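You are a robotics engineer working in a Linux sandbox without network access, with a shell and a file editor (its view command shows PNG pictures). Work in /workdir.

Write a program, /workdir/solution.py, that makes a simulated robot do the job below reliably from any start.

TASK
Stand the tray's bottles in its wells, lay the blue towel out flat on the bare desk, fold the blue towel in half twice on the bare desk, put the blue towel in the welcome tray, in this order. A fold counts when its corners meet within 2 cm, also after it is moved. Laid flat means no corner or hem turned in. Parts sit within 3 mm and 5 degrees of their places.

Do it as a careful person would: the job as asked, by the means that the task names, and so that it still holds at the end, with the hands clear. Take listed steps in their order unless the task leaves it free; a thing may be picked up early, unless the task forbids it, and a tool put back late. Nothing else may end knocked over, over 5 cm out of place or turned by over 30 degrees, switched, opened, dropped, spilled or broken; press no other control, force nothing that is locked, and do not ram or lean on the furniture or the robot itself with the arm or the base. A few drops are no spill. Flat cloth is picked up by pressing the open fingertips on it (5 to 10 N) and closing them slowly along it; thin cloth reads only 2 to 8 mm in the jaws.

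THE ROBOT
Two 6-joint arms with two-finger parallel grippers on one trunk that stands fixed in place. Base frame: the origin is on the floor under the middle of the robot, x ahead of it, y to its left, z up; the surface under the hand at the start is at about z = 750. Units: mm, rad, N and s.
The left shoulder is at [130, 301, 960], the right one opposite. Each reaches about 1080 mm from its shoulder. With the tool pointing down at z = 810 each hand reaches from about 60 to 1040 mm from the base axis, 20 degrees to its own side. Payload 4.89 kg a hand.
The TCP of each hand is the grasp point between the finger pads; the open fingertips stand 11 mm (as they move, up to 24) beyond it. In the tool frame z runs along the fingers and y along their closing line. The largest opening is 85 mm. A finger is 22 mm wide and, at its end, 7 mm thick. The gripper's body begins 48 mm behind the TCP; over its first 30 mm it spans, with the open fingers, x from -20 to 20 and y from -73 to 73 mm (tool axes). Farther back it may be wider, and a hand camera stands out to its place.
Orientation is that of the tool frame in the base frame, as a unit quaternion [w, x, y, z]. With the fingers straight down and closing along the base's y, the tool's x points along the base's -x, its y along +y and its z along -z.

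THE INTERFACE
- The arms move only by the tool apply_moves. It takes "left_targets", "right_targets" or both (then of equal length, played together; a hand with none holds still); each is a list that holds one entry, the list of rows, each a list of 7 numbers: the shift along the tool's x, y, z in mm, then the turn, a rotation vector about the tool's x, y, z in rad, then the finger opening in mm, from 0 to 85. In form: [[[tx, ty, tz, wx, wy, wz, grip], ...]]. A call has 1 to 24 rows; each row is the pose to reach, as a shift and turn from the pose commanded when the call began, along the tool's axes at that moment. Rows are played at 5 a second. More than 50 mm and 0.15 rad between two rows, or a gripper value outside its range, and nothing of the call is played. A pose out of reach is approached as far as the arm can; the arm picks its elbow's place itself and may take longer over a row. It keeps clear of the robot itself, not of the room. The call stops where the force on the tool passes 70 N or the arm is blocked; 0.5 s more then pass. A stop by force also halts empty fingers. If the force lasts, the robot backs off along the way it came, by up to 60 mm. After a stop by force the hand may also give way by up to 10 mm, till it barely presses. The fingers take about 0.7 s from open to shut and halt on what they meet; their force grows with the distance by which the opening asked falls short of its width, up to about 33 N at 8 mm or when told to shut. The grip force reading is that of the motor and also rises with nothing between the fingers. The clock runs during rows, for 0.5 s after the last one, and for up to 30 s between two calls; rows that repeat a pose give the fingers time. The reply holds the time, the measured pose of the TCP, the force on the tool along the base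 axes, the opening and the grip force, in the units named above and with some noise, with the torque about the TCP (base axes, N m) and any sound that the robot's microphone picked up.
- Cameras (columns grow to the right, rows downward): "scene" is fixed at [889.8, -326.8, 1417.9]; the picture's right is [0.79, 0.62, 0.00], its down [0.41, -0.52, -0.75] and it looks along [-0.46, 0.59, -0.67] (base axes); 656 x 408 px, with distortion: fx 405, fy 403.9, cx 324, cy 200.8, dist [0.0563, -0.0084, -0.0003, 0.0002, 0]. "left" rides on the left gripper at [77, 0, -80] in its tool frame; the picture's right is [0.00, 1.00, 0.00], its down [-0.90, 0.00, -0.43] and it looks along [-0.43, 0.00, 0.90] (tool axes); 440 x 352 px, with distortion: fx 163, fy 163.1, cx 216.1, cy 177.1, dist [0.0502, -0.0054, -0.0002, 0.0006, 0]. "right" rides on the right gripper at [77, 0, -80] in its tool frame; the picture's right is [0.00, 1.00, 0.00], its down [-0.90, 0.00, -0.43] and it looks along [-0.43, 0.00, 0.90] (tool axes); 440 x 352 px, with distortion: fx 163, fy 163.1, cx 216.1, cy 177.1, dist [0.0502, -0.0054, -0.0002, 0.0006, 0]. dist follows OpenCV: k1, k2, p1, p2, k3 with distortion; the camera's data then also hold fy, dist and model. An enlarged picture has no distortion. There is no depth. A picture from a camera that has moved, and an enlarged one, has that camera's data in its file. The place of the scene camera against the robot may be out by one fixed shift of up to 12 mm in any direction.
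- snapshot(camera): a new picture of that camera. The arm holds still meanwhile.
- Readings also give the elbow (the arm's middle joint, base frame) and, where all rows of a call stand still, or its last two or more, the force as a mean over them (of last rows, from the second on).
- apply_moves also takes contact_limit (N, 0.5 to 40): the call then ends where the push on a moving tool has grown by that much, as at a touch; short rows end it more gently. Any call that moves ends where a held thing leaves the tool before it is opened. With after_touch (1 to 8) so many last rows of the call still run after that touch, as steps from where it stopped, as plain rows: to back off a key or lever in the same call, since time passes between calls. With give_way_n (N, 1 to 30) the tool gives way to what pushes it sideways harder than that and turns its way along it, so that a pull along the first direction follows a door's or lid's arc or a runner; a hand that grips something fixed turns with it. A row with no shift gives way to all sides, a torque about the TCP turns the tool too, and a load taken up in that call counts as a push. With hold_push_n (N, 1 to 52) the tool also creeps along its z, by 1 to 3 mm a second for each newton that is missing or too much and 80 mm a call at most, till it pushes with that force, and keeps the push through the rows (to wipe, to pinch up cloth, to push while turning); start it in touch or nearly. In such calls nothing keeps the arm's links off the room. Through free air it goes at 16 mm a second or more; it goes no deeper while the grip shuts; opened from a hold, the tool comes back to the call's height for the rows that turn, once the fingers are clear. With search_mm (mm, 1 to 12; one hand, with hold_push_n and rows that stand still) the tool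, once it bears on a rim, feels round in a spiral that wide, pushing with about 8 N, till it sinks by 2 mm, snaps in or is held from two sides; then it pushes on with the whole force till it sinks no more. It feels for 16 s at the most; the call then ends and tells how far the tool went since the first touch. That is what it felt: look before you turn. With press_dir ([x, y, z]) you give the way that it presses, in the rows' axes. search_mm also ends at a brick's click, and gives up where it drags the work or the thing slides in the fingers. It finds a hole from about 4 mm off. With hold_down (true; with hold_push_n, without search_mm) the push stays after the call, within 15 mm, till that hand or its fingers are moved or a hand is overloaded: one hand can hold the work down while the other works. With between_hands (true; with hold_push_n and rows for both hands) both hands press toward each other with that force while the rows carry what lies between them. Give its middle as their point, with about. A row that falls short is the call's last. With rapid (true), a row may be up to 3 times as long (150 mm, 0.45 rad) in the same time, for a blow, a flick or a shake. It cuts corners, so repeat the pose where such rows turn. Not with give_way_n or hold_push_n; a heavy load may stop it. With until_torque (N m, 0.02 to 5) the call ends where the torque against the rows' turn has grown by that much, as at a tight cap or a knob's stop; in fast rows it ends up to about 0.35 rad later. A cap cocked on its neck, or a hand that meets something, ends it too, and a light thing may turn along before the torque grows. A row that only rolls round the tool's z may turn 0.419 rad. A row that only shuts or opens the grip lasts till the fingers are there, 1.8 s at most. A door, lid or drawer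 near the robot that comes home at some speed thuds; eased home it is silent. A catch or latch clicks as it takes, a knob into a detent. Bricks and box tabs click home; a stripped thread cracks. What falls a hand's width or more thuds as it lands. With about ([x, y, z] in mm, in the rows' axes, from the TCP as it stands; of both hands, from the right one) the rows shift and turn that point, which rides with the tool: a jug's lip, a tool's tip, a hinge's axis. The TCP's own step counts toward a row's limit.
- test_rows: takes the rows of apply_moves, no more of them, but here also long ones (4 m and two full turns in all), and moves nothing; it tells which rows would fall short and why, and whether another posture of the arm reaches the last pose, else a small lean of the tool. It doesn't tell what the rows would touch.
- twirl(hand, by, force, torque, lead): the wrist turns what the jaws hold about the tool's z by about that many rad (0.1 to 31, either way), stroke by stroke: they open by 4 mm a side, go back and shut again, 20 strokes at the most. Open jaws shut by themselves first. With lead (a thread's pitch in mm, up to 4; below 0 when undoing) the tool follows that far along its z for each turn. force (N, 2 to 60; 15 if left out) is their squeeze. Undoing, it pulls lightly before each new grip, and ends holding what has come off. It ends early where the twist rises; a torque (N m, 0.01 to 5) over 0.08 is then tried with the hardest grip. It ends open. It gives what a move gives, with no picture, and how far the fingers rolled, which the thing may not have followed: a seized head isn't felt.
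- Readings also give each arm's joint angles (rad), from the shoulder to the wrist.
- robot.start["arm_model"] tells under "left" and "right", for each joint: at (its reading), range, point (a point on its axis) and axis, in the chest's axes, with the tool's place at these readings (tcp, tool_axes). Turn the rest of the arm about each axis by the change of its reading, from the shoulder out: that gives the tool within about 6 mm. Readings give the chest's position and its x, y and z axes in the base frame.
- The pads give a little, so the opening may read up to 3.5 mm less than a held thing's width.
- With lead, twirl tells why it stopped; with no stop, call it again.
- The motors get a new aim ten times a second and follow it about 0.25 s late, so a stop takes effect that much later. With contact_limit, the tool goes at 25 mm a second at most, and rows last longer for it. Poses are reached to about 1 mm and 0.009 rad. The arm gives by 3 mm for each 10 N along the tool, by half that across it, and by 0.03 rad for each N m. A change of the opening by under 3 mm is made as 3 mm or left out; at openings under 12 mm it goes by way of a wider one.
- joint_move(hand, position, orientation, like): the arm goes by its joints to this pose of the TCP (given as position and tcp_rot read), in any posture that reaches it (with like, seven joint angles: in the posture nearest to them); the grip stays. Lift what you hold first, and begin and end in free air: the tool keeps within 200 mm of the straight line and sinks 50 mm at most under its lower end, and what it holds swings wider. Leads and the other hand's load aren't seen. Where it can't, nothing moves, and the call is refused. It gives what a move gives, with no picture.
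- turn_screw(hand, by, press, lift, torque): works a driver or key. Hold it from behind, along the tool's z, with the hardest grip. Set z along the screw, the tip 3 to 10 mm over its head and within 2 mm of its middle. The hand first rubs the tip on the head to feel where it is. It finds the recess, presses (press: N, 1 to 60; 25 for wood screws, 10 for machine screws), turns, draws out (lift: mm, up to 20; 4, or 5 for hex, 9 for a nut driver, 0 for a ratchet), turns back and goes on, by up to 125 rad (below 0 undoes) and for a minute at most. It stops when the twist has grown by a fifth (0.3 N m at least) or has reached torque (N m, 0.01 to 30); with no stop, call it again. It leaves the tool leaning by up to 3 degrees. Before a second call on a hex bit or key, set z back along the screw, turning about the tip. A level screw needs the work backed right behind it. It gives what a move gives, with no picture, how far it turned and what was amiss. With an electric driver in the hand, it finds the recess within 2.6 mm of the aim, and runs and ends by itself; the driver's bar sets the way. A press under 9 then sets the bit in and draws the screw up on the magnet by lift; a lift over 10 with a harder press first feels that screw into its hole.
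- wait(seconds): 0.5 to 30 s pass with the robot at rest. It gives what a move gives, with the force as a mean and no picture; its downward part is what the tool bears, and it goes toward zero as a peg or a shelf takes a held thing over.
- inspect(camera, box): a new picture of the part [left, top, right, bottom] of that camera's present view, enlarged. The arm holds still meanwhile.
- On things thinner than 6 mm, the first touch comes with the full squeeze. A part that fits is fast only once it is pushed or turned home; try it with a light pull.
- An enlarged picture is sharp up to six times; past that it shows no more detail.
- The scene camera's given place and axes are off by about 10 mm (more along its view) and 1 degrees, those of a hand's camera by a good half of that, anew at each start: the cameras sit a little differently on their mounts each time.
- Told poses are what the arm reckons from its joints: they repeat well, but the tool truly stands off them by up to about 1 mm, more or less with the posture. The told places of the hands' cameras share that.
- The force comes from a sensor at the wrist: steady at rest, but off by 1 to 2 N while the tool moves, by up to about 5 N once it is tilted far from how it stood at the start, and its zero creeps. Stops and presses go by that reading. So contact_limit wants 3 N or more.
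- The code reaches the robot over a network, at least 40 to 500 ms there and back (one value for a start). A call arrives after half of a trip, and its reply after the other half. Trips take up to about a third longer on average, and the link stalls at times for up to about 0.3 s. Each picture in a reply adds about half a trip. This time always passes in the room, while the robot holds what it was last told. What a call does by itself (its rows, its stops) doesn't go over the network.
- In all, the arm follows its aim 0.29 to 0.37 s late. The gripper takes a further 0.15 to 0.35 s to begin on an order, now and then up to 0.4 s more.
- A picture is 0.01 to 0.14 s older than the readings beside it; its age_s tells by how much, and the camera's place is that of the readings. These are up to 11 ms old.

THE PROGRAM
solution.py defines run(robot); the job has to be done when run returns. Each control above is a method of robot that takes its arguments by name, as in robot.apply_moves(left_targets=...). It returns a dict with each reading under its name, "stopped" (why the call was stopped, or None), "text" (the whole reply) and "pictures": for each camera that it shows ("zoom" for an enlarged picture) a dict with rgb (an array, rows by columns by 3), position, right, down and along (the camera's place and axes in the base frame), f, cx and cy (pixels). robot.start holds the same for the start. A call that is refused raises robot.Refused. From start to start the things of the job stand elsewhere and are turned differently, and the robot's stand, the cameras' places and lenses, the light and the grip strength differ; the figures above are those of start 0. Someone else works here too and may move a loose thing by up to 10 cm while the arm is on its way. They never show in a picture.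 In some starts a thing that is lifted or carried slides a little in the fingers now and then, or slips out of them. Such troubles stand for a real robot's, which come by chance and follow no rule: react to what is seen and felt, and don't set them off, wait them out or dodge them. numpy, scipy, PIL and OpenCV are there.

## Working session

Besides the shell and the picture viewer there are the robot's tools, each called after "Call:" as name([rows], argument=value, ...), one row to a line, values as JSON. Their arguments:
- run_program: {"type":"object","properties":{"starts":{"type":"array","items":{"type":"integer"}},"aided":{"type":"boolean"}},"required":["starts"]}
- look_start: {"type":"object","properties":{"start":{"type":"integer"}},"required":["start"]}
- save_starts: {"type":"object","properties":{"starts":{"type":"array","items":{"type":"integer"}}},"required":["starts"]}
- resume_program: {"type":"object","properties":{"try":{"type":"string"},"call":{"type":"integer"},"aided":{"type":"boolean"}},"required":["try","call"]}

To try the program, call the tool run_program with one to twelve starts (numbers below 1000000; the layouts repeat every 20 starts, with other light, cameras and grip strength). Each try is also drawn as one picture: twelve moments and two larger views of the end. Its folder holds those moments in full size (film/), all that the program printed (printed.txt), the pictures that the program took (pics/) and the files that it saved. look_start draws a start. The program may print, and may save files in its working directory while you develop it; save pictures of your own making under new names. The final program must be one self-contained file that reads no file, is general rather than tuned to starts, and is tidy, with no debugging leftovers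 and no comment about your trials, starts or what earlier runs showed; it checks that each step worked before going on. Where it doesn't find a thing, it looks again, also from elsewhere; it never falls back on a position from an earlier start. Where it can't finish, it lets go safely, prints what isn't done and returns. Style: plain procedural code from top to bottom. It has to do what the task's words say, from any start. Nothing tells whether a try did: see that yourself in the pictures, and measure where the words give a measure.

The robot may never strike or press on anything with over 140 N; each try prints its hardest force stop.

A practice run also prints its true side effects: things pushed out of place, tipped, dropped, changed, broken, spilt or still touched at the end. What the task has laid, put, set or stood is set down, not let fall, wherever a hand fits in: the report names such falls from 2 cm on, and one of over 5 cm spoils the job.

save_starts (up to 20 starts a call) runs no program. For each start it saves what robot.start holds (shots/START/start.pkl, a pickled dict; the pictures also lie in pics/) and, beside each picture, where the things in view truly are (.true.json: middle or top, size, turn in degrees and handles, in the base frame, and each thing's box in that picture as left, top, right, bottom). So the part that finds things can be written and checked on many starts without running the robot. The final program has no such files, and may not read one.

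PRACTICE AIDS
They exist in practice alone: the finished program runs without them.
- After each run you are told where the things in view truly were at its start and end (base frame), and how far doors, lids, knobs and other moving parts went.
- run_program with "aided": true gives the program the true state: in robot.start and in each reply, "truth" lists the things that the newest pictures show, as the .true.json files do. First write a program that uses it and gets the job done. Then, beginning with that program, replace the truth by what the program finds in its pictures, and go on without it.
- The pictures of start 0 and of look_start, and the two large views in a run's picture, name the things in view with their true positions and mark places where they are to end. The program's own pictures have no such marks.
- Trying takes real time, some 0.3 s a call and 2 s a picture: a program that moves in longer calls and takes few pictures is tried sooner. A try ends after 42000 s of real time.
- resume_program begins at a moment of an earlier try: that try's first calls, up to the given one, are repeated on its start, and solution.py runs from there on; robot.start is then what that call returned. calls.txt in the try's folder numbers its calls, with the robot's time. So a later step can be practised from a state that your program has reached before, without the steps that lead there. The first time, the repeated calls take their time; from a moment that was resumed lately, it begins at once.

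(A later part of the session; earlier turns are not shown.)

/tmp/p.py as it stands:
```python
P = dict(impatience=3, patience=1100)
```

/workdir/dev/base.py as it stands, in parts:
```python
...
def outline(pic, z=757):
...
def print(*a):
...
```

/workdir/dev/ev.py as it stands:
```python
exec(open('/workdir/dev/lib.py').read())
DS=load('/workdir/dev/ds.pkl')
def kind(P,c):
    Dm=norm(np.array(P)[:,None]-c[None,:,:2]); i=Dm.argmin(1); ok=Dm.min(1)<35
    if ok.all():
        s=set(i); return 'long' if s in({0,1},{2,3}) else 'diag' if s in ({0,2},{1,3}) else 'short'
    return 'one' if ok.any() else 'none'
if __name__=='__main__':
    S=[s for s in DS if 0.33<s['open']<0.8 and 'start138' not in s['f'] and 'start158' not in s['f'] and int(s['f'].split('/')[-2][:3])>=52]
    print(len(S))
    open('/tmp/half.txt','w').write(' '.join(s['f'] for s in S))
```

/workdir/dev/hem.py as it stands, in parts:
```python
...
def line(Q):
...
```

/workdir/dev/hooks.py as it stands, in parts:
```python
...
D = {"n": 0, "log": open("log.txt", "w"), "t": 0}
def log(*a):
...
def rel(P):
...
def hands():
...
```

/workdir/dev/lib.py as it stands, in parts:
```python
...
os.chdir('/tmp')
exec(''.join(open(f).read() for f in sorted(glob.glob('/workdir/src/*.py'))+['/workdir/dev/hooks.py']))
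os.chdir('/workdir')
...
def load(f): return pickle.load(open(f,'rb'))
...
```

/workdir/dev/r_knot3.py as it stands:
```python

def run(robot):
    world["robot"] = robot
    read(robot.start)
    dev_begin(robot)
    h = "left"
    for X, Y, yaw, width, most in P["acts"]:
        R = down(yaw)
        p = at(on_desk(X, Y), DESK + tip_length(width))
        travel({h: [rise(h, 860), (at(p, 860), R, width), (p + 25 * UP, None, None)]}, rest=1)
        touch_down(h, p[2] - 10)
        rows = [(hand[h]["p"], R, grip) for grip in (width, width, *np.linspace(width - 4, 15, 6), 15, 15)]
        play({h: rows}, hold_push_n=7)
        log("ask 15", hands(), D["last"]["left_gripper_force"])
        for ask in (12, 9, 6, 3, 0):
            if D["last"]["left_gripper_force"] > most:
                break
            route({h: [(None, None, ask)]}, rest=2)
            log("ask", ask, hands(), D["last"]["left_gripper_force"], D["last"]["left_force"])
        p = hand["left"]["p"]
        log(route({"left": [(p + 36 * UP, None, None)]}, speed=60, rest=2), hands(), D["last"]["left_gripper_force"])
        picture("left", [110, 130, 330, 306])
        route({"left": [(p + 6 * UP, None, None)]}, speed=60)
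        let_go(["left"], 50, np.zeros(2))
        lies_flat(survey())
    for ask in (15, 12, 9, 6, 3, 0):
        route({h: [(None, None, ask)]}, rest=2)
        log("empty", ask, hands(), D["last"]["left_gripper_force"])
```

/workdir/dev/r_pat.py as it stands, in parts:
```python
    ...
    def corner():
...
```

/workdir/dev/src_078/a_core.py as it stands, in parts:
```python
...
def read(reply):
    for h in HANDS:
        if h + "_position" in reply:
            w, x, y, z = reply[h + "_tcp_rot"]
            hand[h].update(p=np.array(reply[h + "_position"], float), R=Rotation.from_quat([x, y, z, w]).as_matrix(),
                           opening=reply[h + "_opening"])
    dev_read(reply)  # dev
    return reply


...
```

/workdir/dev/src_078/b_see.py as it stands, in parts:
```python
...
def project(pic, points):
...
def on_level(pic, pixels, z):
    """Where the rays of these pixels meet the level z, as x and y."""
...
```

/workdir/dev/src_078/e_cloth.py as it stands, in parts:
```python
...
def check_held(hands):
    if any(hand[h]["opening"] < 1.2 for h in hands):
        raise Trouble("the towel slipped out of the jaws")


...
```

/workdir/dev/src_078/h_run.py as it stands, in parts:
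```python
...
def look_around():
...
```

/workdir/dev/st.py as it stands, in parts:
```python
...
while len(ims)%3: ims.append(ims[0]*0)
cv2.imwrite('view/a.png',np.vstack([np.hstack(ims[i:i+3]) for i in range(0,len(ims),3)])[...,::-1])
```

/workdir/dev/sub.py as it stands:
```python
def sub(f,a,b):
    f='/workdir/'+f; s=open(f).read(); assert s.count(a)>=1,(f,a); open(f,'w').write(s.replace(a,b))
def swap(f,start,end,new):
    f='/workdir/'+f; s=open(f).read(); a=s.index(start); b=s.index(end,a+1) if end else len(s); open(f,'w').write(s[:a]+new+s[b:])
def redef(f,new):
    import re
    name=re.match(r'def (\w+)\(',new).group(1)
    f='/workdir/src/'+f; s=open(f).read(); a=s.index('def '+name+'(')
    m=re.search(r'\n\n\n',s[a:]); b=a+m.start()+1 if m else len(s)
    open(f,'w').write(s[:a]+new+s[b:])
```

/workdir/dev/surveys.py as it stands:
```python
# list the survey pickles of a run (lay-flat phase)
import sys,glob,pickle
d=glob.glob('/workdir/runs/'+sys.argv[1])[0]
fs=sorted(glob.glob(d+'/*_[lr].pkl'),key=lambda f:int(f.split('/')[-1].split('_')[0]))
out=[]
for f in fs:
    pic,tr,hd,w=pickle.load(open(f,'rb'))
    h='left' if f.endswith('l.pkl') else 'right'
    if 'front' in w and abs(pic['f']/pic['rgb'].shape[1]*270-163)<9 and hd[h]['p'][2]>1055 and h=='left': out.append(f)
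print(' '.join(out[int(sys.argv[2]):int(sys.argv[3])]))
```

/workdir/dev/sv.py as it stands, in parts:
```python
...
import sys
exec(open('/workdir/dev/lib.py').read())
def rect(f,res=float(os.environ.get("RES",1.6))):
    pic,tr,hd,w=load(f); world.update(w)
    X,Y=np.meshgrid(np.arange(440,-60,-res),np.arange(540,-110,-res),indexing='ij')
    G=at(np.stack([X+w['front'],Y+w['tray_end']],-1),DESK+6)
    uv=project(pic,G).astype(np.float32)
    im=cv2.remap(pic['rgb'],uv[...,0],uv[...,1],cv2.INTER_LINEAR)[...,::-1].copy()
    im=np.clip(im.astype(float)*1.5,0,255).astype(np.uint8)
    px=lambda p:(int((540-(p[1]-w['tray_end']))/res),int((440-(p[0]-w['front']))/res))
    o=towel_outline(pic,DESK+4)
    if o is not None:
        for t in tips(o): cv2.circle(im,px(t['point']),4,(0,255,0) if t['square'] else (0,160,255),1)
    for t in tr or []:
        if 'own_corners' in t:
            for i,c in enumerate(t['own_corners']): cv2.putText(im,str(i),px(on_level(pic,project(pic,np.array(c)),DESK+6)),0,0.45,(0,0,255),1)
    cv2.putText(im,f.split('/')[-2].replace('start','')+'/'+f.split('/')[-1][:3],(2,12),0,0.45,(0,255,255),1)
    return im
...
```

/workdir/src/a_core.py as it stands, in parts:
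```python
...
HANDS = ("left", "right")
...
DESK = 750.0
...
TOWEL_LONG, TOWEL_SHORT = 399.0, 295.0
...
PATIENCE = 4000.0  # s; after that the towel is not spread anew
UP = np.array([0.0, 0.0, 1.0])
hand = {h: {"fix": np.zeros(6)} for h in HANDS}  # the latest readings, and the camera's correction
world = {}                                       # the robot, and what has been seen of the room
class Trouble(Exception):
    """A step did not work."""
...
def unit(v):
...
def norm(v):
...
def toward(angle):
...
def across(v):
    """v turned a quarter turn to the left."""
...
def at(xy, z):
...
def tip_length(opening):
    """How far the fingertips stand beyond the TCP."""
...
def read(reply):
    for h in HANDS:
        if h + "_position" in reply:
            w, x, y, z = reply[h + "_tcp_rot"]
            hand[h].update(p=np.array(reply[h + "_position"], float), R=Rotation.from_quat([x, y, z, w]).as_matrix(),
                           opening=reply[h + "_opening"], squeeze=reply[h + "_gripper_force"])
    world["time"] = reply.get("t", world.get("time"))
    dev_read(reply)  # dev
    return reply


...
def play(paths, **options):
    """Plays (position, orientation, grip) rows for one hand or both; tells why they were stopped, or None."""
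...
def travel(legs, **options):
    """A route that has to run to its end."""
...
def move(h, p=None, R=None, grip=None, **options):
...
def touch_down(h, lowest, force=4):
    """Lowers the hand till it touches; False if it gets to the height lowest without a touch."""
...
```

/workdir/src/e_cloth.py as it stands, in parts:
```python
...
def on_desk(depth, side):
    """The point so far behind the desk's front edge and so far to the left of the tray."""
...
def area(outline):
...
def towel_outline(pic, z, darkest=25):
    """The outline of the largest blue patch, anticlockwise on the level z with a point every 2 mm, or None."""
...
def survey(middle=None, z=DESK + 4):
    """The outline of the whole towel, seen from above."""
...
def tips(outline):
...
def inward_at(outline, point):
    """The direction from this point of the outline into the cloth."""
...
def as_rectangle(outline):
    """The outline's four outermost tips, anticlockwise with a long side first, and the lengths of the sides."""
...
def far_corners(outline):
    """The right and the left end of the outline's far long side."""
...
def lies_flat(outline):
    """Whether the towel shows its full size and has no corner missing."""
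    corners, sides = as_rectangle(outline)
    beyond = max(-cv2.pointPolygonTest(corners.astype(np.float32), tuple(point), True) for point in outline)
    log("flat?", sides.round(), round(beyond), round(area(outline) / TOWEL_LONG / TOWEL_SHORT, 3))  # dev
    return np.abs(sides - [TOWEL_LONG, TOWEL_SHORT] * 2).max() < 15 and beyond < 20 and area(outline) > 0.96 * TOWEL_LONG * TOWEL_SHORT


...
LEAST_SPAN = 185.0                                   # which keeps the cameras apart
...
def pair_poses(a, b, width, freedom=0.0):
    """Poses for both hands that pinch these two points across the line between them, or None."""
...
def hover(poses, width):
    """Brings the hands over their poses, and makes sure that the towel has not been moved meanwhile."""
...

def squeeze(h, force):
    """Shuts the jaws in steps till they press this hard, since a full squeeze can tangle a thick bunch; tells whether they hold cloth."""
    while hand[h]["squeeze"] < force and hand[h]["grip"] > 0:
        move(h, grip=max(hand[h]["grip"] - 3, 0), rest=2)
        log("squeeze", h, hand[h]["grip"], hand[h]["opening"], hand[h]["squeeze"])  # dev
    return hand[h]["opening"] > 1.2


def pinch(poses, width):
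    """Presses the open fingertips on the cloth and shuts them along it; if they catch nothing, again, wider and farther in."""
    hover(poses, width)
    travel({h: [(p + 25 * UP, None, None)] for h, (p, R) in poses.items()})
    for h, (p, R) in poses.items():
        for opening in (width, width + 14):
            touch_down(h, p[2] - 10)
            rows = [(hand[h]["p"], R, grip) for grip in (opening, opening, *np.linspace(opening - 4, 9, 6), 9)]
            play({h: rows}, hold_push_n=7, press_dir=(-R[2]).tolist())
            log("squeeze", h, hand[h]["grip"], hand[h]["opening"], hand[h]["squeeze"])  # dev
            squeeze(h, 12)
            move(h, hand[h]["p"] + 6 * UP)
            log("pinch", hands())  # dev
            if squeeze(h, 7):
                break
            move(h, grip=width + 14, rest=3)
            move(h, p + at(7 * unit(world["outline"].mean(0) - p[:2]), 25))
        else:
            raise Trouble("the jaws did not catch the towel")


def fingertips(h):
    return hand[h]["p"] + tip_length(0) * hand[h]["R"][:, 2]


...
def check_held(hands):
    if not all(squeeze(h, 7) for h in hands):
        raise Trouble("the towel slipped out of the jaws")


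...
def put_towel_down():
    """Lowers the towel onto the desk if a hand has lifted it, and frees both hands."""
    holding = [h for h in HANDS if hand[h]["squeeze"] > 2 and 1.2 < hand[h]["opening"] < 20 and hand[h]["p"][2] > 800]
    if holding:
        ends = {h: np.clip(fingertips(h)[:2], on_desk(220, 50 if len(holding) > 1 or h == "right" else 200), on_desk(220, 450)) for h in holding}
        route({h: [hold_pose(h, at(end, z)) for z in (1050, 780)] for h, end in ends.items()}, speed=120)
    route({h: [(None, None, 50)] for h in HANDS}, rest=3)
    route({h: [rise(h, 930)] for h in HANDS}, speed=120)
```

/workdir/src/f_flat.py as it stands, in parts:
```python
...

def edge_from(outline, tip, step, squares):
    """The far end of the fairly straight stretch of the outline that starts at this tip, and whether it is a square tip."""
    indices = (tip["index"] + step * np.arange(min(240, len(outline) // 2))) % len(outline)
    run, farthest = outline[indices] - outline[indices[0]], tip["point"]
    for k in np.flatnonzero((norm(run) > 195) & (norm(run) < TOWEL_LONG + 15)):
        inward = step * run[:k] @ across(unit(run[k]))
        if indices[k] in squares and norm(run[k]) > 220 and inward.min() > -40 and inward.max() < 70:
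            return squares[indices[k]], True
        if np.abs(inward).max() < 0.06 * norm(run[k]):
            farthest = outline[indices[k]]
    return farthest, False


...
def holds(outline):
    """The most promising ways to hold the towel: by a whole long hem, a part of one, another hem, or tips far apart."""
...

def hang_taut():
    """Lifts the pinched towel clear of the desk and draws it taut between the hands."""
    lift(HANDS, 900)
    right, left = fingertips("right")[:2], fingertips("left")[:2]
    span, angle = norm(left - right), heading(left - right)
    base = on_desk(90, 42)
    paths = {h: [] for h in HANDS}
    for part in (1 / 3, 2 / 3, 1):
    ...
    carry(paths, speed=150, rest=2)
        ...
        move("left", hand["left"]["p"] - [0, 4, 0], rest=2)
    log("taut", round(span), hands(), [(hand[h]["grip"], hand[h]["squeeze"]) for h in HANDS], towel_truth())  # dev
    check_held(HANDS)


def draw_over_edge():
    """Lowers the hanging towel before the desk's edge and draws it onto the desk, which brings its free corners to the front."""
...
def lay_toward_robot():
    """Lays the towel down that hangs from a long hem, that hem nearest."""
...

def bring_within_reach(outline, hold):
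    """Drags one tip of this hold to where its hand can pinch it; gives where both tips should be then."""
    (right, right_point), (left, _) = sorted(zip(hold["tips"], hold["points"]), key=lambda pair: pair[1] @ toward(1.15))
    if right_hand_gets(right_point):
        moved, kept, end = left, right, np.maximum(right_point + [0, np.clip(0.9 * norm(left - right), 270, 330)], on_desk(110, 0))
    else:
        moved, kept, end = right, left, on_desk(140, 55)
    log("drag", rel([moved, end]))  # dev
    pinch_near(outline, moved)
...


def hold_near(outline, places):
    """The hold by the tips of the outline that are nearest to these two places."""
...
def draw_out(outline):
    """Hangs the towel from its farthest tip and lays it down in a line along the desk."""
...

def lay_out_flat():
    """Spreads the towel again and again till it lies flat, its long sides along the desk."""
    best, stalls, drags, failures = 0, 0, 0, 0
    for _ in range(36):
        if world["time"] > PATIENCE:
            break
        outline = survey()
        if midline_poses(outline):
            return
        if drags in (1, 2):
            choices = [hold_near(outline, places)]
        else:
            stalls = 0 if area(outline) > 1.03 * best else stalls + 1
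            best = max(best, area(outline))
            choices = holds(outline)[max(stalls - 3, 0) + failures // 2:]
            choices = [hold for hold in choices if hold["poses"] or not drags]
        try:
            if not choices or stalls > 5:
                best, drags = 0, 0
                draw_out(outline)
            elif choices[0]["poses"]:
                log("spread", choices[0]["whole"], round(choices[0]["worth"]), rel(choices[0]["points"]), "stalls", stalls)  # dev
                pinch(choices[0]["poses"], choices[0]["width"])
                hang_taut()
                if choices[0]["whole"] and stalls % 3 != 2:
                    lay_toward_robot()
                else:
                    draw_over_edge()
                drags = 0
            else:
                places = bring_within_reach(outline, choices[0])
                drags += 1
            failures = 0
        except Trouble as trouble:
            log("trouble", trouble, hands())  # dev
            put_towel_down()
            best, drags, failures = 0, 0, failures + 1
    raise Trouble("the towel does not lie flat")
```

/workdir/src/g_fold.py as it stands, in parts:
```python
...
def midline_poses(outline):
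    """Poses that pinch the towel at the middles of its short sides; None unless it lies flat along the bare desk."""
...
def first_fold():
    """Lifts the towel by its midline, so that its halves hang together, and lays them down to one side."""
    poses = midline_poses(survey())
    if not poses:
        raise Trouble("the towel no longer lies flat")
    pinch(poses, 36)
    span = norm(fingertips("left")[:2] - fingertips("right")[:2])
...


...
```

```bash
cd /workdir && cat > dev/fp.py <<'EOF'
exec(open('/workdir/dev/lib.py').read())
import subprocess
def view(f,res=0.8):
    pic,tr,hd,w=load(f); world.update(w)
    o=towel_outline(pic,DESK+4); m=(o.max(0)+o.min(0))/2
    X,Y=np.meshgrid(np.arange(140,-140,-res),np.arange(170,-170,-res),indexing='ij')
    G=at(np.stack([X+m[0],Y+m[1]],-1),DESK+6)
    uv=project(pic,G).astype(np.float32)
    im=cv2.remap(pic['rgb'],uv[...,0],uv[...,1],cv2.INTER_CUBIC)[...,::-1].copy()
    im=np.clip(im.astype(float)*200/np.percentile(im[...,0],97),0,255).astype(np.uint8)
    px=lambda p:(int((170-(p[1]-m[1]))/res),int((140-(p[0]-m[0]))/res))
    for t in tips(o): cv2.circle(im,px(t['point']),4,(0,255,0) if t['square'] else (0,160,255),1)
    H=holds(o)[0]
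    for h,(p,R) in (H['poses'] or {}).items():
        c=p+tip_length(H['width'])*R[:,2]
        for s in (-1,1): cv2.line(im,px(c+s*H['width']/2*R[:,1]-11*R[:,0]),px(c+s*H['width']/2*R[:,1]+11*R[:,0]),(255,255,255),2)
    for t in tr:
        if 'own_corners' in t:
            for i,c in enumerate(t['own_corners']):
                q=px(on_level(pic,project(pic,np.array(c)),DESK+6)); cv2.circle(im,q,2,(0,0,255),-1); cv2.putText(im,str(i),q,0,0.45,(0,0,255),1)
    cv2.putText(im,f.split('/')[-2].replace('start',''),(2,12),0,0.45,(0,255,255),1)
    return im
ims=[view(subprocess.check_output(['python3','dev/surveys.py',r,'0','1']).decode().strip()) for r in sys.argv[1:]]
while len(ims)%4: ims.append(ims[0]*0)
cv2.imwrite('view/a.png',np.vstack([np.hstack(ims[i:i+4]) for i in range(0,len(ims),4)]))
EOF
python3 dev/fp.py 076_start138 091_start158 069_start118 091_start178 091_start156 091_start157 076_start135 076_start129 091_start143 076_start132 076_start131 071_start127 && echo ok
```

```text
ok
```

View /workdir/view/a.png

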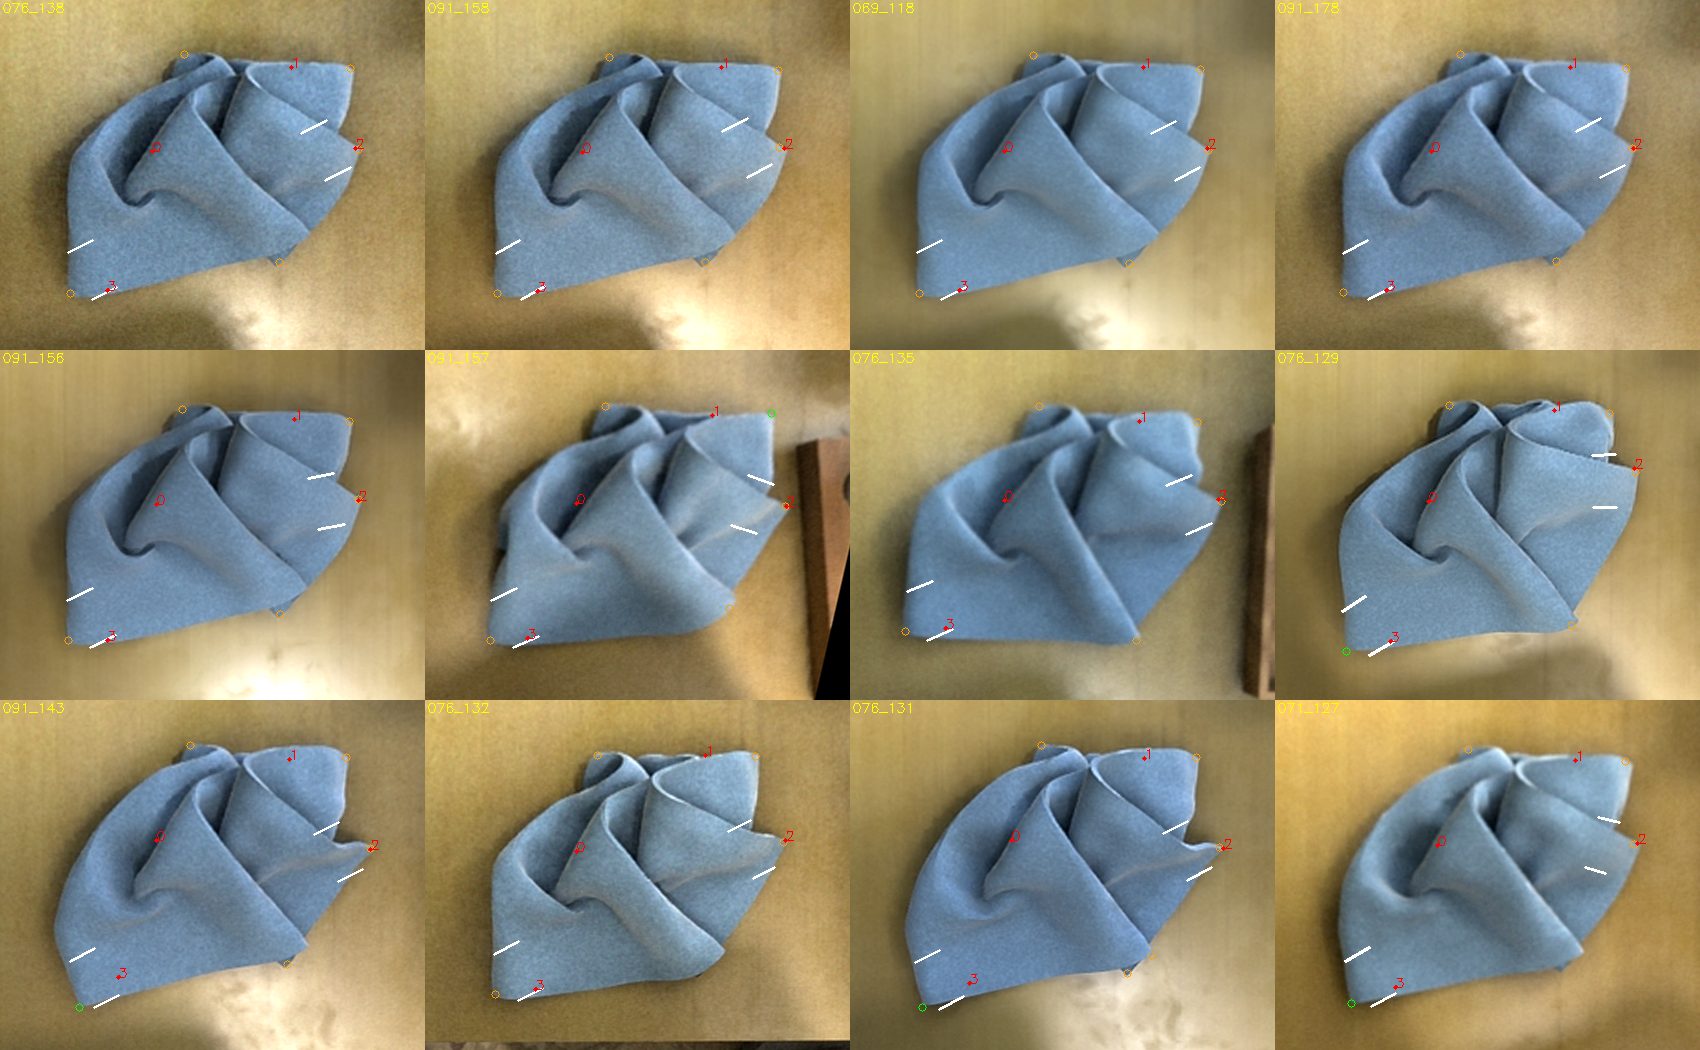

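```bash
cd /workdir && cp -r src dev/src_091 && cat > /tmp/e.py <<'EOF'
import sys; sys.path.insert(0,'/workdir/dev')
from sub import *
swap('src/e_cloth.py','def squeeze(','def fingertips(','''def pinch(poses, width):
    """Presses the open fingertips on the cloth and shuts them along it; if they catch nothing, again, wider and farther in."""
    hover(poses, width)
    travel({h: [(p + 25 * UP, None, None)] for h, (p, R) in poses.items()})
    for h, (p, R) in poses.items():
        for opening in (width, width + 14):
            touch_down(h, p[2] - 10)
            rows = [(hand[h]["p"], R, grip) for grip in (opening, opening, *np.linspace(opening - 4, 0, 8), 0)]
            play({h: rows}, hold_push_n=7, press_dir=(-R[2]).tolist())
            move(h, hand[h]["p"] + 6 * UP)
            log("pinch", hands())  # dev
            if hand[h]["opening"] > 1.2:
                break
            move(h, grip=width + 14, rest=3)
            move(h, p + at(7 * unit(world["outline"].mean(0) - p[:2]), 25))
        else:
            raise Trouble("the jaws did not catch the towel")


''')
sub('src/e_cloth.py','if not all(squeeze(h, 7) for h in hands):','if any(hand[h]["opening"] < 1.2 for h in hands):')
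sub('src/e_cloth.py','hand[h]["squeeze"] > 2 and 1.2 < hand[h]["opening"] < 20','hand[h]["grip"] == 0 and 1.2 < hand[h]["opening"] < 20')
sub('src/f_flat.py',' [(hand[h]["grip"], hand[h]["squeeze"]) for h in HANDS],','')
sub('src/a_core.py',''',
                           opening=reply[h + "_opening"], squeeze=reply[h + "_gripper_force"])''',''',
                           opening=reply[h + "_opening"])''')
EOF
python3 /tmp/e.py; grep -n squeeze src/*.py
cat > dev/ev2.py <<'EOF'
exec(open('/workdir/dev/ev.py').read().split("if __name__")[0])
import collections
if len(sys.argv)>1: exec(open(sys.argv[1]).read())
S=[s for s in DS if 0.33<s['open']<0.975 and 'start138' not in s['f'] and 'start158' not in s['f'] and (52<=int(s['f'].split('/')[-2][:3]))]
C=collections.Counter()
for s in S:
    world.update(s['w'])
    H=holds(s['o'])
    tag='/'.join(s['f'].split('/')[-2:]).replace('start','')[:-6]
    if not H: k='nothing'; txt=''
    else:
        h=H[0]; k=kind(h['tips'],s['c'])+('' if h['poses'] else '+drag'); txt=f"{h['worth']:.0f} {h['whole']} {rel(h['tips'])}"
        if not k=='long': txt+='   | '+' '.join(kind(g['tips'],s['c'])+('' if g['poses'] else '+drag')+f"({g['worth']:.0f})" for g in H[1:5])
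    C[s['open']>0.8,k]+=1
    if k!='long': print(tag,s['open'],k,txt)
print(sorted(C.items()))
EOF
time python3 dev/ev2.py | tail -1
```

```text
[((False, 'diag'), 6), ((False, 'diag+drag'), 6), ((False, 'long'), 25), ((False, 'long+drag'), 15), ((False, 'none'), 2), ((False, 'none+drag'), 3), ((False, 'nothing'), 1), ((False, 'one'), 25), ((False, 'one+drag'), 11), ((False, 'short'), 10), ((False, 'short+drag'), 23), ((True, 'long'), 31), ((True, 'long+drag'), 6), ((True, 'one'), 18), ((True, 'one+drag'), 3)]
real	2m3.563s
user	1m57.099s
sys	0m0.147s
```

```bash
cd /workdir && cat > /tmp/e.py <<'EOF'
import sys; sys.path.insert(0,'/workdir/dev')
from sub import *
swap('src/f_flat.py','def edge_from(','def hang_taut(','''def edge_from(outline, corner, step, all_tips):
    """The hem that leaves this corner: its end, whether that is a tip, and whether the outline follows it all the way."""
    indices = (corner["index"] + step * np.arange(len(outline) // 2)) % len(outline)
    run, farthest = outline[indices] - outline[indices[0]], corner["point"]
    by_index = {tip["index"]: tip for tip in all_tips}
    for k in np.flatnonzero((norm(run) > 195) & (norm(run) < TOWEL_LONG + 15)):
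        inward = step * run[:k] @ across(unit(run[k]))
        straight = np.abs(inward).max() < 0.06 * norm(run[k])
        tip = by_index.get(indices[k])
        if tip and norm(run[k]) > 220:
            shows = straight or tip["square"] and inward.min() > -40 and inward.max() < 70
            if shows or unit(run[k]) @ unit(run[30]) > 0.97:
                return tip["point"], True, shows
        if straight:
            farthest = outline[indices[k]]
    return farthest, False, True


def hem_hold(worth, a, b, whole):
    """A hold by the ends of the stretch of hem that runs anticlockwise from a to b."""
    along = unit(b - a)
    points = np.maximum([a + 15 * along, b - 15 * along] + 24 * across(along), [world["front"] + 25, -np.inf])
    return {"worth": worth - 0.35 * ((a + b)[0] - 2 * world["front"]), "tips": (a, b), "points": points, "width": 36, "whole": whole}


def tip_hold(outline, a, b, bonus=0):
    """A hold by any two tips of the outline."""
    points = a + TIP_IN * inward_at(outline, a), b + TIP_IN * inward_at(outline, b)
    return {"worth": bonus + norm(a - b) - 0.7 * ((a + b)[0] - 2 * world["front"]), "tips": (a, b), "points": points, "width": TIP_W, "whole": False}


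def corner_holds(outline, corner, all_tips):
    """The holds by the two hems that leave this corner; a long hem is worth most."""
    edges = {step: edge_from(outline, corner, step, all_tips) for step in (1, -1)}
    for step, (end, is_tip, shows) in edges.items():
        length, other = norm(end - corner["point"]), norm(edges[-step][0] - corner["point"])
        whole = is_tip and shows
        is_long = length > TOWEL_SHORT + 20 or not whole and all(edges[-step][1:]) and abs(other - TOWEL_SHORT) < 25
        is_short = whole and abs(length - TOWEL_SHORT) < 25 or other > TOWEL_SHORT + 20
        bonus = 500 + 100 * whole if is_long else 150 if is_short else 300
        if not shows:
            yield tip_hold(outline, corner["point"], end, bonus)
        elif length > 0:
            yield hem_hold(length + bonus, *(corner["point"], end)[::step], whole and length > TOWEL_LONG - 25)


def holds(outline):
    """The most promising ways to hold the towel: by a whole long hem, a part of one, another hem, or tips far apart."""
    all_tips, shown = tips(outline), area(outline) / TOWEL_LONG / TOWEL_SHORT
    found = [tip_hold(outline, a, b) for a, b in combinations([tip["point"] for tip in all_tips], 2) if 200 < norm(a - b) < 440]
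    found += [hold for tip in all_tips if tip["square"] and shown > 0.36 for hold in corner_holds(outline, tip, all_tips)]
    corners, sides = as_rectangle(outline)
    found += [hem_hold(950, corners[i], corners[i + 1], True) for i in (0, 2) if shown > 0.8 and abs(sides[i] - TOWEL_LONG) < 25]
    if shown < 0.58 and np.abs(sides[::2] - TOWEL_LONG).max() < 25:
        found.append(hem_hold(1300, *far_corners(outline), True))
    best = []
    for hold in sorted(found, key=lambda hold: -hold["worth"]):
        usable = hold["worth"] > -50 and max(tip[0] for tip in hold["tips"]) > world["front"] + 8 and norm(np.subtract(*hold["points"])) > LEAST_SPAN
        if usable and len(best) < 6 and all(norm(sum(hold["tips"]) - sum(other["tips"])) > 15 for other in best):
            hold["poses"] = pair_poses(*hold["points"], hold["width"], 1.3)
            if not hold["poses"]:
                moved, _, end = drag_for(hold)
                hold["worth"] -= max(hold["worth"], 200) * (0.25 + norm(end - moved) / 800)
            best.append(hold)
    return sorted(best, key=lambda hold: -hold["worth"])


def drag_for(hold):
    """Which tip of this hold has to be dragged before its hand can pinch it, which one stays, and where the drag ends."""
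    (right, point), (left, _) = sorted(zip(hold["tips"], hold["points"]), key=lambda pair: pair[1] @ toward(1.15))
    if point[1] < world["tray_end"] + 130 and pinch_poses("right", point, -1.3, 42, 0.8):
        return left, right, np.maximum(point + [0, np.clip(0.9 * norm(left - right), 270, 330)], on_desk(110, 0))
    return right, left, on_desk(np.clip(point[0] - world["front"], 80, 140), 55)


''')
swap('src/f_flat.py','def bring_within_reach(','    log("drag"','''def bring_within_reach(outline, hold):
    """Drags one tip of this hold to where its hand can pinch it; gives where both tips should be then."""
    moved, kept, end = drag_for(hold)
''')
sub('src/a_core.py','UP = np','TIP_IN, TIP_W = 26, 42\nUP = np')
sub('dev/ev2.py','S=[s for','''try: CACHE=load('/tmp/pp.pkl')
except Exception: CACHE={}
_pp=pinch_poses
def pinch_poses(h,point,yaw,width,freedom=0.0):
    k=(round(world['front']),round(world['tray_end']),h,tuple(np.round(point)),round(yaw,2),width,freedom)
    if k not in CACHE: CACHE[k]=_pp(h,point,yaw,width,freedom)[:30]
    return CACHE[k]
import atexit; atexit.register(lambda:pickle.dump(CACHE,open('/tmp/pp.pkl','wb')))
S=[s for''')
EOF
python3 /tmp/e.py; time python3 dev/ev2.py > /tmp/ev.txt; tail -1 /tmp/ev.txt; cut -c1-150 /tmp/ev.txt | head -130
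```

```text
[((False, 'diag'), 5), ((False, 'diag+drag'), 2), ((False, 'long'), 41), ((False, 'long+drag'), 20), ((False, 'none'), 1), ((False, 'none+drag'), 2), ((False, 'nothing'), 1), ((False, 'one'), 28), ((False, 'one+drag'), 10), ((False, 'short'), 13), ((False, 'short+drag'), 4), ((True, 'long'), 31), ((True, 'long+drag'), 6), ((True, 'none'), 1), ((True, 'one'), 18), ((True, 'one+drag'), 2)]
061_17/108 0.5 long+drag 331 False [[61,211],[236,57]]   | short+drag(179) one+drag(164) diag+drag(-22) one+drag(-78)
061_17/142 0.55 long+drag 385 False [[76,174],[288,513]]   | long+drag(309) short+drag(155) short+drag(122)
061_17/153 0.49 one 556 False [[88,312],[222,74]]   | long+drag(379) long(148) one(127) short+drag(121)
061_17/164 0.49 short 374 False [[105,354],[82,66]]   | one+drag(-1) one+drag(-40)
061_17/187 0.61 one 209 False [[227,36],[57,407]]   | none+drag(115) short+drag(107) long+drag(94) one+drag(87)
069_109/237 0.58 long+drag 262 False [[9,-35],[326,18]]   | short+drag(112) long+drag(-49)
069_109/248 0.5 diag 326 False [[24,-31],[85,367]]   | diag(318) short+drag(146) short+drag(135) long+drag(11)
069_109/266 0.49 long+drag 331 False [[80,182],[356,424]]   | short+drag(155) short+drag(122) long+drag(0)
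069_109/277 0.43 long+drag 333 False [[85,176],[355,426]]   | long(137) short+drag(128)
069_109/298 0.47 one+drag 261 False [[305,411],[295,19]]   | one+drag(146) one+drag(-88)
069_115/135 0.45 short 355 False [[118,307],[106,24]]   | long(48) diag(31) one(25)
069_115/155 0.7 long+drag 517 False [[-11,116],[341,43]]   | one(210) one+drag(96) none+drag(-16)
069_115/166 0.56 none+drag 212 False [[14,205],[290,326]]   | none(101) one(81) long+drag(73) none(-17)
069_115/178 0.37 one 470 False [[97,373],[43,110]]   | none+drag(211) one(176) long(125) none+drag(-13)
069_115/198 0.82 one 789 True [[305,-2],[312,403]]   | long+drag(624) diag(179) short+drag(113) one+drag(81)
069_115/218 0.95 one 931 True [[2,422],[52,31]]   | long(798) one+drag(129) short+drag(95) one+drag(83)
069_115/238 0.84 one 920 True [[42,425],[45,19]]   | long(796) long(318) diag+drag(107) short+drag(84)
069_115/256 0.78 one 986 True [[26,433],[45,22]]   | long(817) short+drag(83)
069_119/108 0.47 short+drag 197 False [[61,201],[293,386]]   | long+drag(154) diag(-17) diag+drag(-31) one+drag(-83)
069_119/118 0.47 one+drag 46 False [[283,387],[350,103]]   | diag(-7) diag+drag(-26) short+drag(-33) one+drag(-64)
069_119/140 0.54 one 365 False [[41,280],[213,30]]   | long+drag(175) short+drag(148) long+drag(23) diag+drag(7)
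069_119/160 0.84 long+drag 559 True [[46,346],[181,-21]]   | one+drag(323) none+drag(320) one(186) one+drag(111)
071_127/120 0.46 one+drag 231 False [[248,362],[67,215]]   | long+drag(205) diag+drag(-26) one+drag(-77) one+drag(-95)
071_127/166 0.37 short 186 False [[114,0],[8,250]]   | diag(174) diag(153) one+drag(81)
071_127/200 0.55 diag 168 False [[41,82],[185,375]]   | one(126) long(121) short+drag(116) diag+drag(-40)
071_127/211 0.4 short 528 False [[95,419],[-1,175]]   | one(170) one(100) one+drag(68) diag+drag(63)
071_127/232 0.81 long+drag 369 False [[316,315],[-10,278]]   | one+drag(138) one+drag(110) none+drag(52) one+drag(41)
071_127/245 0.44 one+drag 388 False [[287,29],[-31,28]]   | diag+drag(144) one+drag(128) one(88) none+drag(67)
076_126/121 0.7 long+drag 362 False [[39,278],[276,17]]   | long+drag(302) short+drag(153) long+drag(51) one+drag(40)
076_126/132 0.75 long+drag 346 True [[375,40],[293,424]]   | short+drag(157) diag(146) long(138) short+drag(67)
076_126/151 0.41 short 487 False [[42,86],[46,335]]   | diag(171) one(150) diag+drag(89) long+drag(55)
076_126/175 0.72 long+drag 205 False [[-8,48],[315,20]]   | one+drag(115) one+drag(105) diag+drag(90) diag+drag(87)
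076_126/193 0.54 diag+drag 265 False [[67,438],[-28,212]]   | one+drag(197) short+drag(116) one+drag(108) long+drag(63)
076_126/204 0.49 one 482 False [[14,288],[56,61]]   | long(241) one(233) short+drag(208) diag(169)
076_126/227 0.67 one+drag 240 False [[337,122],[322,343]]   | one(180) long(153) short+drag(145) one+drag(73)
076_126/272 0.75 long+drag 595 True [[88,350],[30,-21]]   | one+drag(115) short+drag(88) one+drag(-71)
076_126/283 0.73 long+drag 487 False [[88,350],[89,-28]]   | one+drag(122) diag+drag(71) short+drag(-27) one+drag(-59)
076_126/294 0.73 one 519 False [[88,350],[53,84]]   | one+drag(261) one+drag(135) short+drag(107) one+drag(-34)
076_126/316 0.6 short+drag 183 False [[315,398],[66,313]]   | one+drag(72) one+drag(57) long+drag(-7) diag+drag(-38)
076_126/327 0.43 short 622 False [[119,296],[110,14]]   | long+drag(128) short(119) one+drag(-4) one+drag(-37)
076_126/350 0.44 long+drag 457 False [[-2,217],[311,28]]   | none+drag(186) one+drag(111) one+drag(33) one+drag(12)
076_126/386 0.84 one 930 False [[27,364],[26,15]]   | one+drag(380) short+drag(116) long+drag(114) none+drag(98)
076_126/408 0.88 one 920 False [[41,375],[43,25]]   | one+drag(360) short+drag(109) none+drag(90)
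076_126/430 0.86 one 920 False [[39,382],[37,35]]   | long+drag(116) short+drag(106) none+drag(88) diag+drag(76)
076_126/454 0.89 one 924 False [[39,373],[35,23]]   | one+drag(369) short+drag(109) none+drag(93)
076_126/478 0.88 one 918 False [[46,386],[43,37]]   | one+drag(357) short+drag(104) none+drag(86)
076_126/502 0.88 one 922 False [[42,378],[38,29]]   | one+drag(365) short+drag(107) none+drag(90)
076_126/526 0.86 one 927 False [[29,377],[30,29]]   | one+drag(381) short+drag(110) none+drag(92)
076_126/537 0.58 one 907 False [[43,363],[39,27]]   | long(434) one(226) diag(185) short+drag(112)
076_126/561 0.87 one 943 False [[18,379],[13,25]]   | one+drag(385) short+drag(111) none+drag(102)
076_126/575 0.48 diag 940 True [[76,475],[54,91]]   | long+drag(323) one(296) one+drag(15) short+drag(-110)
076_126/596 0.47 one 672 False [[188,351],[51,136]]   | short+drag(202) long(134) diag+drag(-136)
076_129/108 0.59 one 588 False [[37,252],[179,60]]   | long(363) short+drag(162) diag+drag(41) diag(11)
076_135/189 0.46 one 821 False [[77,332],[270,50]]   | one(720) long(346) short+drag(173) diag(74)
076_135/211 0.82 one+drag 77 False [[310,26],[-4,307]]   | one+drag(49) long+drag(-18)
076_135/222 0.47 none 1081 True [[281,43],[345,414]]   | long(450) one(330) short+drag(145) diag(42)
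076_135/243 0.47 one 597 False [[60,271],[300,18]]   | one(485) short+drag(152) long(123) one+drag(-110)
076_135/254 0.4 one 764 False [[296,16],[179,324]]   | short(469) one(152) diag(118) one(115)
076_135/274 0.8 short 774 False [[61,446],[-17,167]]   | one+drag(76)
076_135/296 0.88 long+drag 346 False [[311,340],[-10,300]]   | long+drag(239) short(212) diag+drag(62)
076_135/307 0.51 one+drag 204 False [[-4,63],[81,424]]   | one+drag(119) long+drag(-6) short+drag(-160)
076_135/339 0.56 one 163 False [[233,3],[41,300]]   | diag(151) one(150) short+drag(136) long(116)
076_135/350 0.37 short 397 False [[149,297],[95,35]]   | one(92) short(80) one(42) long(34)
076_135/371 0.77 long+drag 194 False [[-13,70],[304,18]]   | one+drag(125) one+drag(-17)
076_135/382 0.47 none+drag 153 False [[-5,110],[140,417]]   | one+drag(146) none+drag(84)
076_135/393 0.47 long+drag 177 False [[63,-13],[23,313]]   | one+drag(102) one+drag(78) one+drag(31) one+drag(19)
076_135/424 0.45 one 124 False [[105,17],[134,307]]   | one(96) one(69) one(-9)
076_135/445 0.75 short 407 False [[132,472],[-15,212]]   | long+drag(258) one+drag(122) one+drag(50)
076_135/474 0.81 one+drag 255 False [[-8,6],[309,31]]   | one(235) one+drag(76) long+drag(-13)
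076_135/485 0.53 one 385 False [[233,57],[354,328]]   | one(331) short+drag(132) long(46) diag(40)
076_135/505 0.51 one 564 False [[91,304],[313,37]]   | short+drag(132) long(94) long(44) one+drag(-133)
076_135/520 0.48 one 207 False [[135,62],[149,468]]   | one(177) one(167) one(115) none(96)
076_135/542 0.37 one 1 False [[306,22],[279,432]]   | none(-36)
076_135/608 0.43 one 749 False [[67,331],[261,24]]   | long(132) short+drag(114) diag(-12) diag(-44)
076_136/114 0.83 one 896 False [[59,341],[64,2]]   | long(682) one+drag(117) short+drag(82)
076_136/134 0.87 one 910 False [[46,368],[49,25]]   | one(702) none+drag(111) short+drag(88)
076_139/111 0.9 long+drag 629 True [[21,370],[48,-14]]   | long+drag(209) short+drag(113) short+drag(-51)
076_139/122 0.82 one 709 False [[18,366],[38,138]]   | one+drag(594) long+drag(398) short+drag(116) one+drag(28)
076_139/133 0.78 one 523 False [[18,364],[30,124]]   | long(482) long(255) diag(247) short+drag(117)
091_146/116 0.37 one 421 False [[124,311],[116,22]]   | none(109) one(70)
091_146/314 0.41 one 244 False [[100,57],[132,461]]   | one(180) one+drag(36)
091_155/113 0.89 one 769 True [[303,37],[296,416]]   | long+drag(644) short+drag(108) one+drag(88)
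091_155/140 0.95 one 935 True [[10,424],[34,23]]   | long(800) short+drag(93) one+drag(87)
091_155/163 0.85 one 922 True [[47,434],[33,28]]   | long(796) one+drag(86) short+drag(81)
091_155/185 0.82 one 925 True [[41,433],[30,36]]   | long(805) one(339) one+drag(86) short+drag(78)
091_155/292 0.59 one 622 False [[74,327],[307,16]]   | long(543) diag+drag(506) short+drag(120) diag(64)
091_155/309 0.46 short 121 False [[71,207],[158,475]]   | one(24) one(21)
091_155/333 0.57 diag 557 False [[73,342],[166,138]]   | long(125) short+drag(118) one(110) long(43)
091_155/373 0.41 short+drag 83 False [[134,1],[-25,203]]   | one+drag(76) one+drag(62)
091_155/386 0.34 diag+drag 79 False [[325,301],[-34,186]]   | one+drag(-47)
091_155/466 0.37 short 200 False [[7,89],[107,350]]   | diag+drag(115)
091_155/493 0.85 long+drag 334 False [[323,313],[-5,314]]   | long+drag(224) short(215) diag+drag(77)
091_156/161 0.35 nothing 
091_156/184 0.69 short 400 False [[114,438],[-14,184]]   | long+drag(205) one+drag(200) one+drag(61) long+drag(11)
091_156/210 0.81 none 443 False [[22,302],[14,-3]]   | one+drag(224) short(200) one+drag(144) one+drag(60)
091_157/154 0.45 short+drag 234 False [[274,376],[58,232]]   | long+drag(226) diag+drag(-4) one+drag(-55) long+drag(-86)
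091_157/168 0.48 long+drag 238 False [[58,232],[233,-1]]   | short+drag(230) long(90) diag(76) one+drag(-16)
091_157/198 0.53 long+drag 390 False [[109,142],[279,485]]   | long+drag(309) short+drag(132) short+drag(127)
091_157/211 0.45 short 389 False [[-24,217],[116,-15]]   | long+drag(90) diag+drag(76)
091_157/240 0.39 long+drag 319 False [[52,309],[323,49]]   | one+drag(2) short+drag(-96)
091_157/281 0.55 long+drag 244 False [[304,367],[302,-19]]   | one+drag(167) none+drag(-60)
091_157/294 0.41 one 93 False [[108,2],[171,283]]   | short(54) one+drag(-30) none+drag(-99) long+drag(-121)
091_157/308 0.39 one 149 False [[162,18],[43,286]]   | none(126) short(117) one(83) one(4)
091_157/370 0.51 one+drag 266 False [[187,400],[70,184]]   | short+drag(159) long+drag(56) one+drag(-64)
091_157/382 0.43 one+drag 269 False [[195,371],[67,170]]   | one(138) one(131) none(100) long+drag(30)
091_157/396 0.46 diag 152 False [[86,84],[320,453]]   | short(145) short(137) one(113)
091_157/424 0.84 long+drag 328 False [[334,312],[-5,323]]   | long+drag(221) diag+drag(117) short+drag(113)
091_157/437 0.52 one+drag 460 False [[87,396],[-27,110]]   | long+drag(244) one+drag(170) one+drag(112) one+drag(95)
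091_157/468 0.44 one 467 False [[150,261],[35,60]]   | diag+drag(181) long(162) short+drag(124) one+drag(30)
091_157/495 0.41 long+drag 352 False [[69,362],[293,51]]   | short+drag(228) long+drag(24) one+drag(3) one+drag(-20)
091_177/115 0.6 long+drag 355 False [[42,285],[292,-10]]   | short+drag(148) one+drag(33) diag+drag(-95)
091_177/127 0.55 one+drag 449 False [[222,-19],[291,390]]   | one+drag(411) long(203) short+drag(136) one+drag(-5)
091_178/109 0.62 one 463 False [[42,270],[174,71]]   | short+drag(157) long(151) long(144) diag(51)
[((False, 'diag'), 5), ((False, 'diag+drag'), 2), ((False, 'long'), 41), ((False, 'long+drag'), 20), ((False, 'none'), 1), ((False, 'none+drag'), 2), 
real	1m28.978s
user	1m27.432s
sys	0m0.181s
```

```bash
cd /workdir && cat > /tmp/e.py <<'EOF'
import sys; sys.path.insert(0,'/workdir/dev')
from sub import *
redef('f_flat.py','''def lay_out_flat():
    """Spreads the towel again and again till it lies flat, its long sides along the desk; gives the poses for the first fold."""
    best, stalls, drags, failures, toward_robot = 0, 0, 0, 0, False
    for _ in range(36):
        outline = survey()
        dev_round(outline)  # dev
        poses, shown = midline_poses(outline), area(outline) / TOWEL_AREA
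        if poses:
            return poses
        if world["time"] > PATIENCE:
            break
        if drags in (1, 2):
            choices = [hold_near(outline, places)]
        else:
            stalls = 0 if shown > 1.03 * best else stalls + (0.6 if shown > 0.9 else 1)
            best = max(best, shown)
            choices = holds(outline)[max(int(stalls) - 3, 0) + failures // 2:]
            choices = [hold for hold in choices if hold["poses"] or not drags]
        try:
            if not choices or stalls > 5:
                best, drags, toward_robot = 0, 0, False
                draw_out(outline)
            elif choices[0]["poses"]:
                log("spread", choices[0]["whole"], round(choices[0]["worth"]), rel(choices[0]["points"]), "stalls", stalls)  # dev
                pinch(choices[0]["poses"], choices[0]["width"])
                hang_taut()
                drags, toward_robot = 0, choices[0]["whole"] and not toward_robot
                if toward_robot:
                    lay_toward_robot()
                else:
                    draw_over_edge()
            else:
                places = bring_within_reach(outline, choices[0])
                drags += 1
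            failures = 0
        except Trouble as trouble:
            log("trouble", trouble, hands())  # dev
            put_towel_down()
            best, drags, failures = 0, 0, failures + 1
    raise Trouble("the towel does not lie flat")
''')
sub('src/g_fold.py','''    poses = midline_poses(survey())
    if not poses:
        raise Trouble("the towel no longer lies flat")
    pinch(poses, 36)''','''    pinch(lay_out_flat(), 36)''')
sub('src/a_core.py','CREEP = ','TOWEL_AREA = TOWEL_LONG * TOWEL_SHORT\nCREEP = ')
sub('src/f_flat.py','area(outline) / TOWEL_LONG / TOWEL_SHORT','area(outline) / TOWEL_AREA')
sub('src/e_cloth.py','0.96 * TOWEL_LONG * TOWEL_SHORT','0.96 * TOWEL_AREA')
open('/workdir/dev/hooks.py','a').write('''
class Enough(Exception):
    pass

def dev_round(outline):
    D["round"] = D.get("round", 0) + 1
    if "rounds" in P and (D["round"] > P["rounds"] or D["round"] > 1 and area(outline) < P.get("least", 0) * TOWEL_AREA):
        raise Enough()
''')
open('/workdir/dev/r_flat.py','w').write('''

def run(robot):
    world["robot"] = robot
    read(robot.start)
    for h in HANDS:
        hand[h]["grip"] = 85
    globals().update(P.get("set", {}))
    look_around()
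    try:
        lay_out_flat()
        log("FLAT")
    except Enough:
        pass
''')
EOF
python3 /tmp/e.py; dev/b.sh "rounds=3, set=dict(TIP_IN=26, TIP_W=32)" dev/r_flat.py
```

```text
built
```

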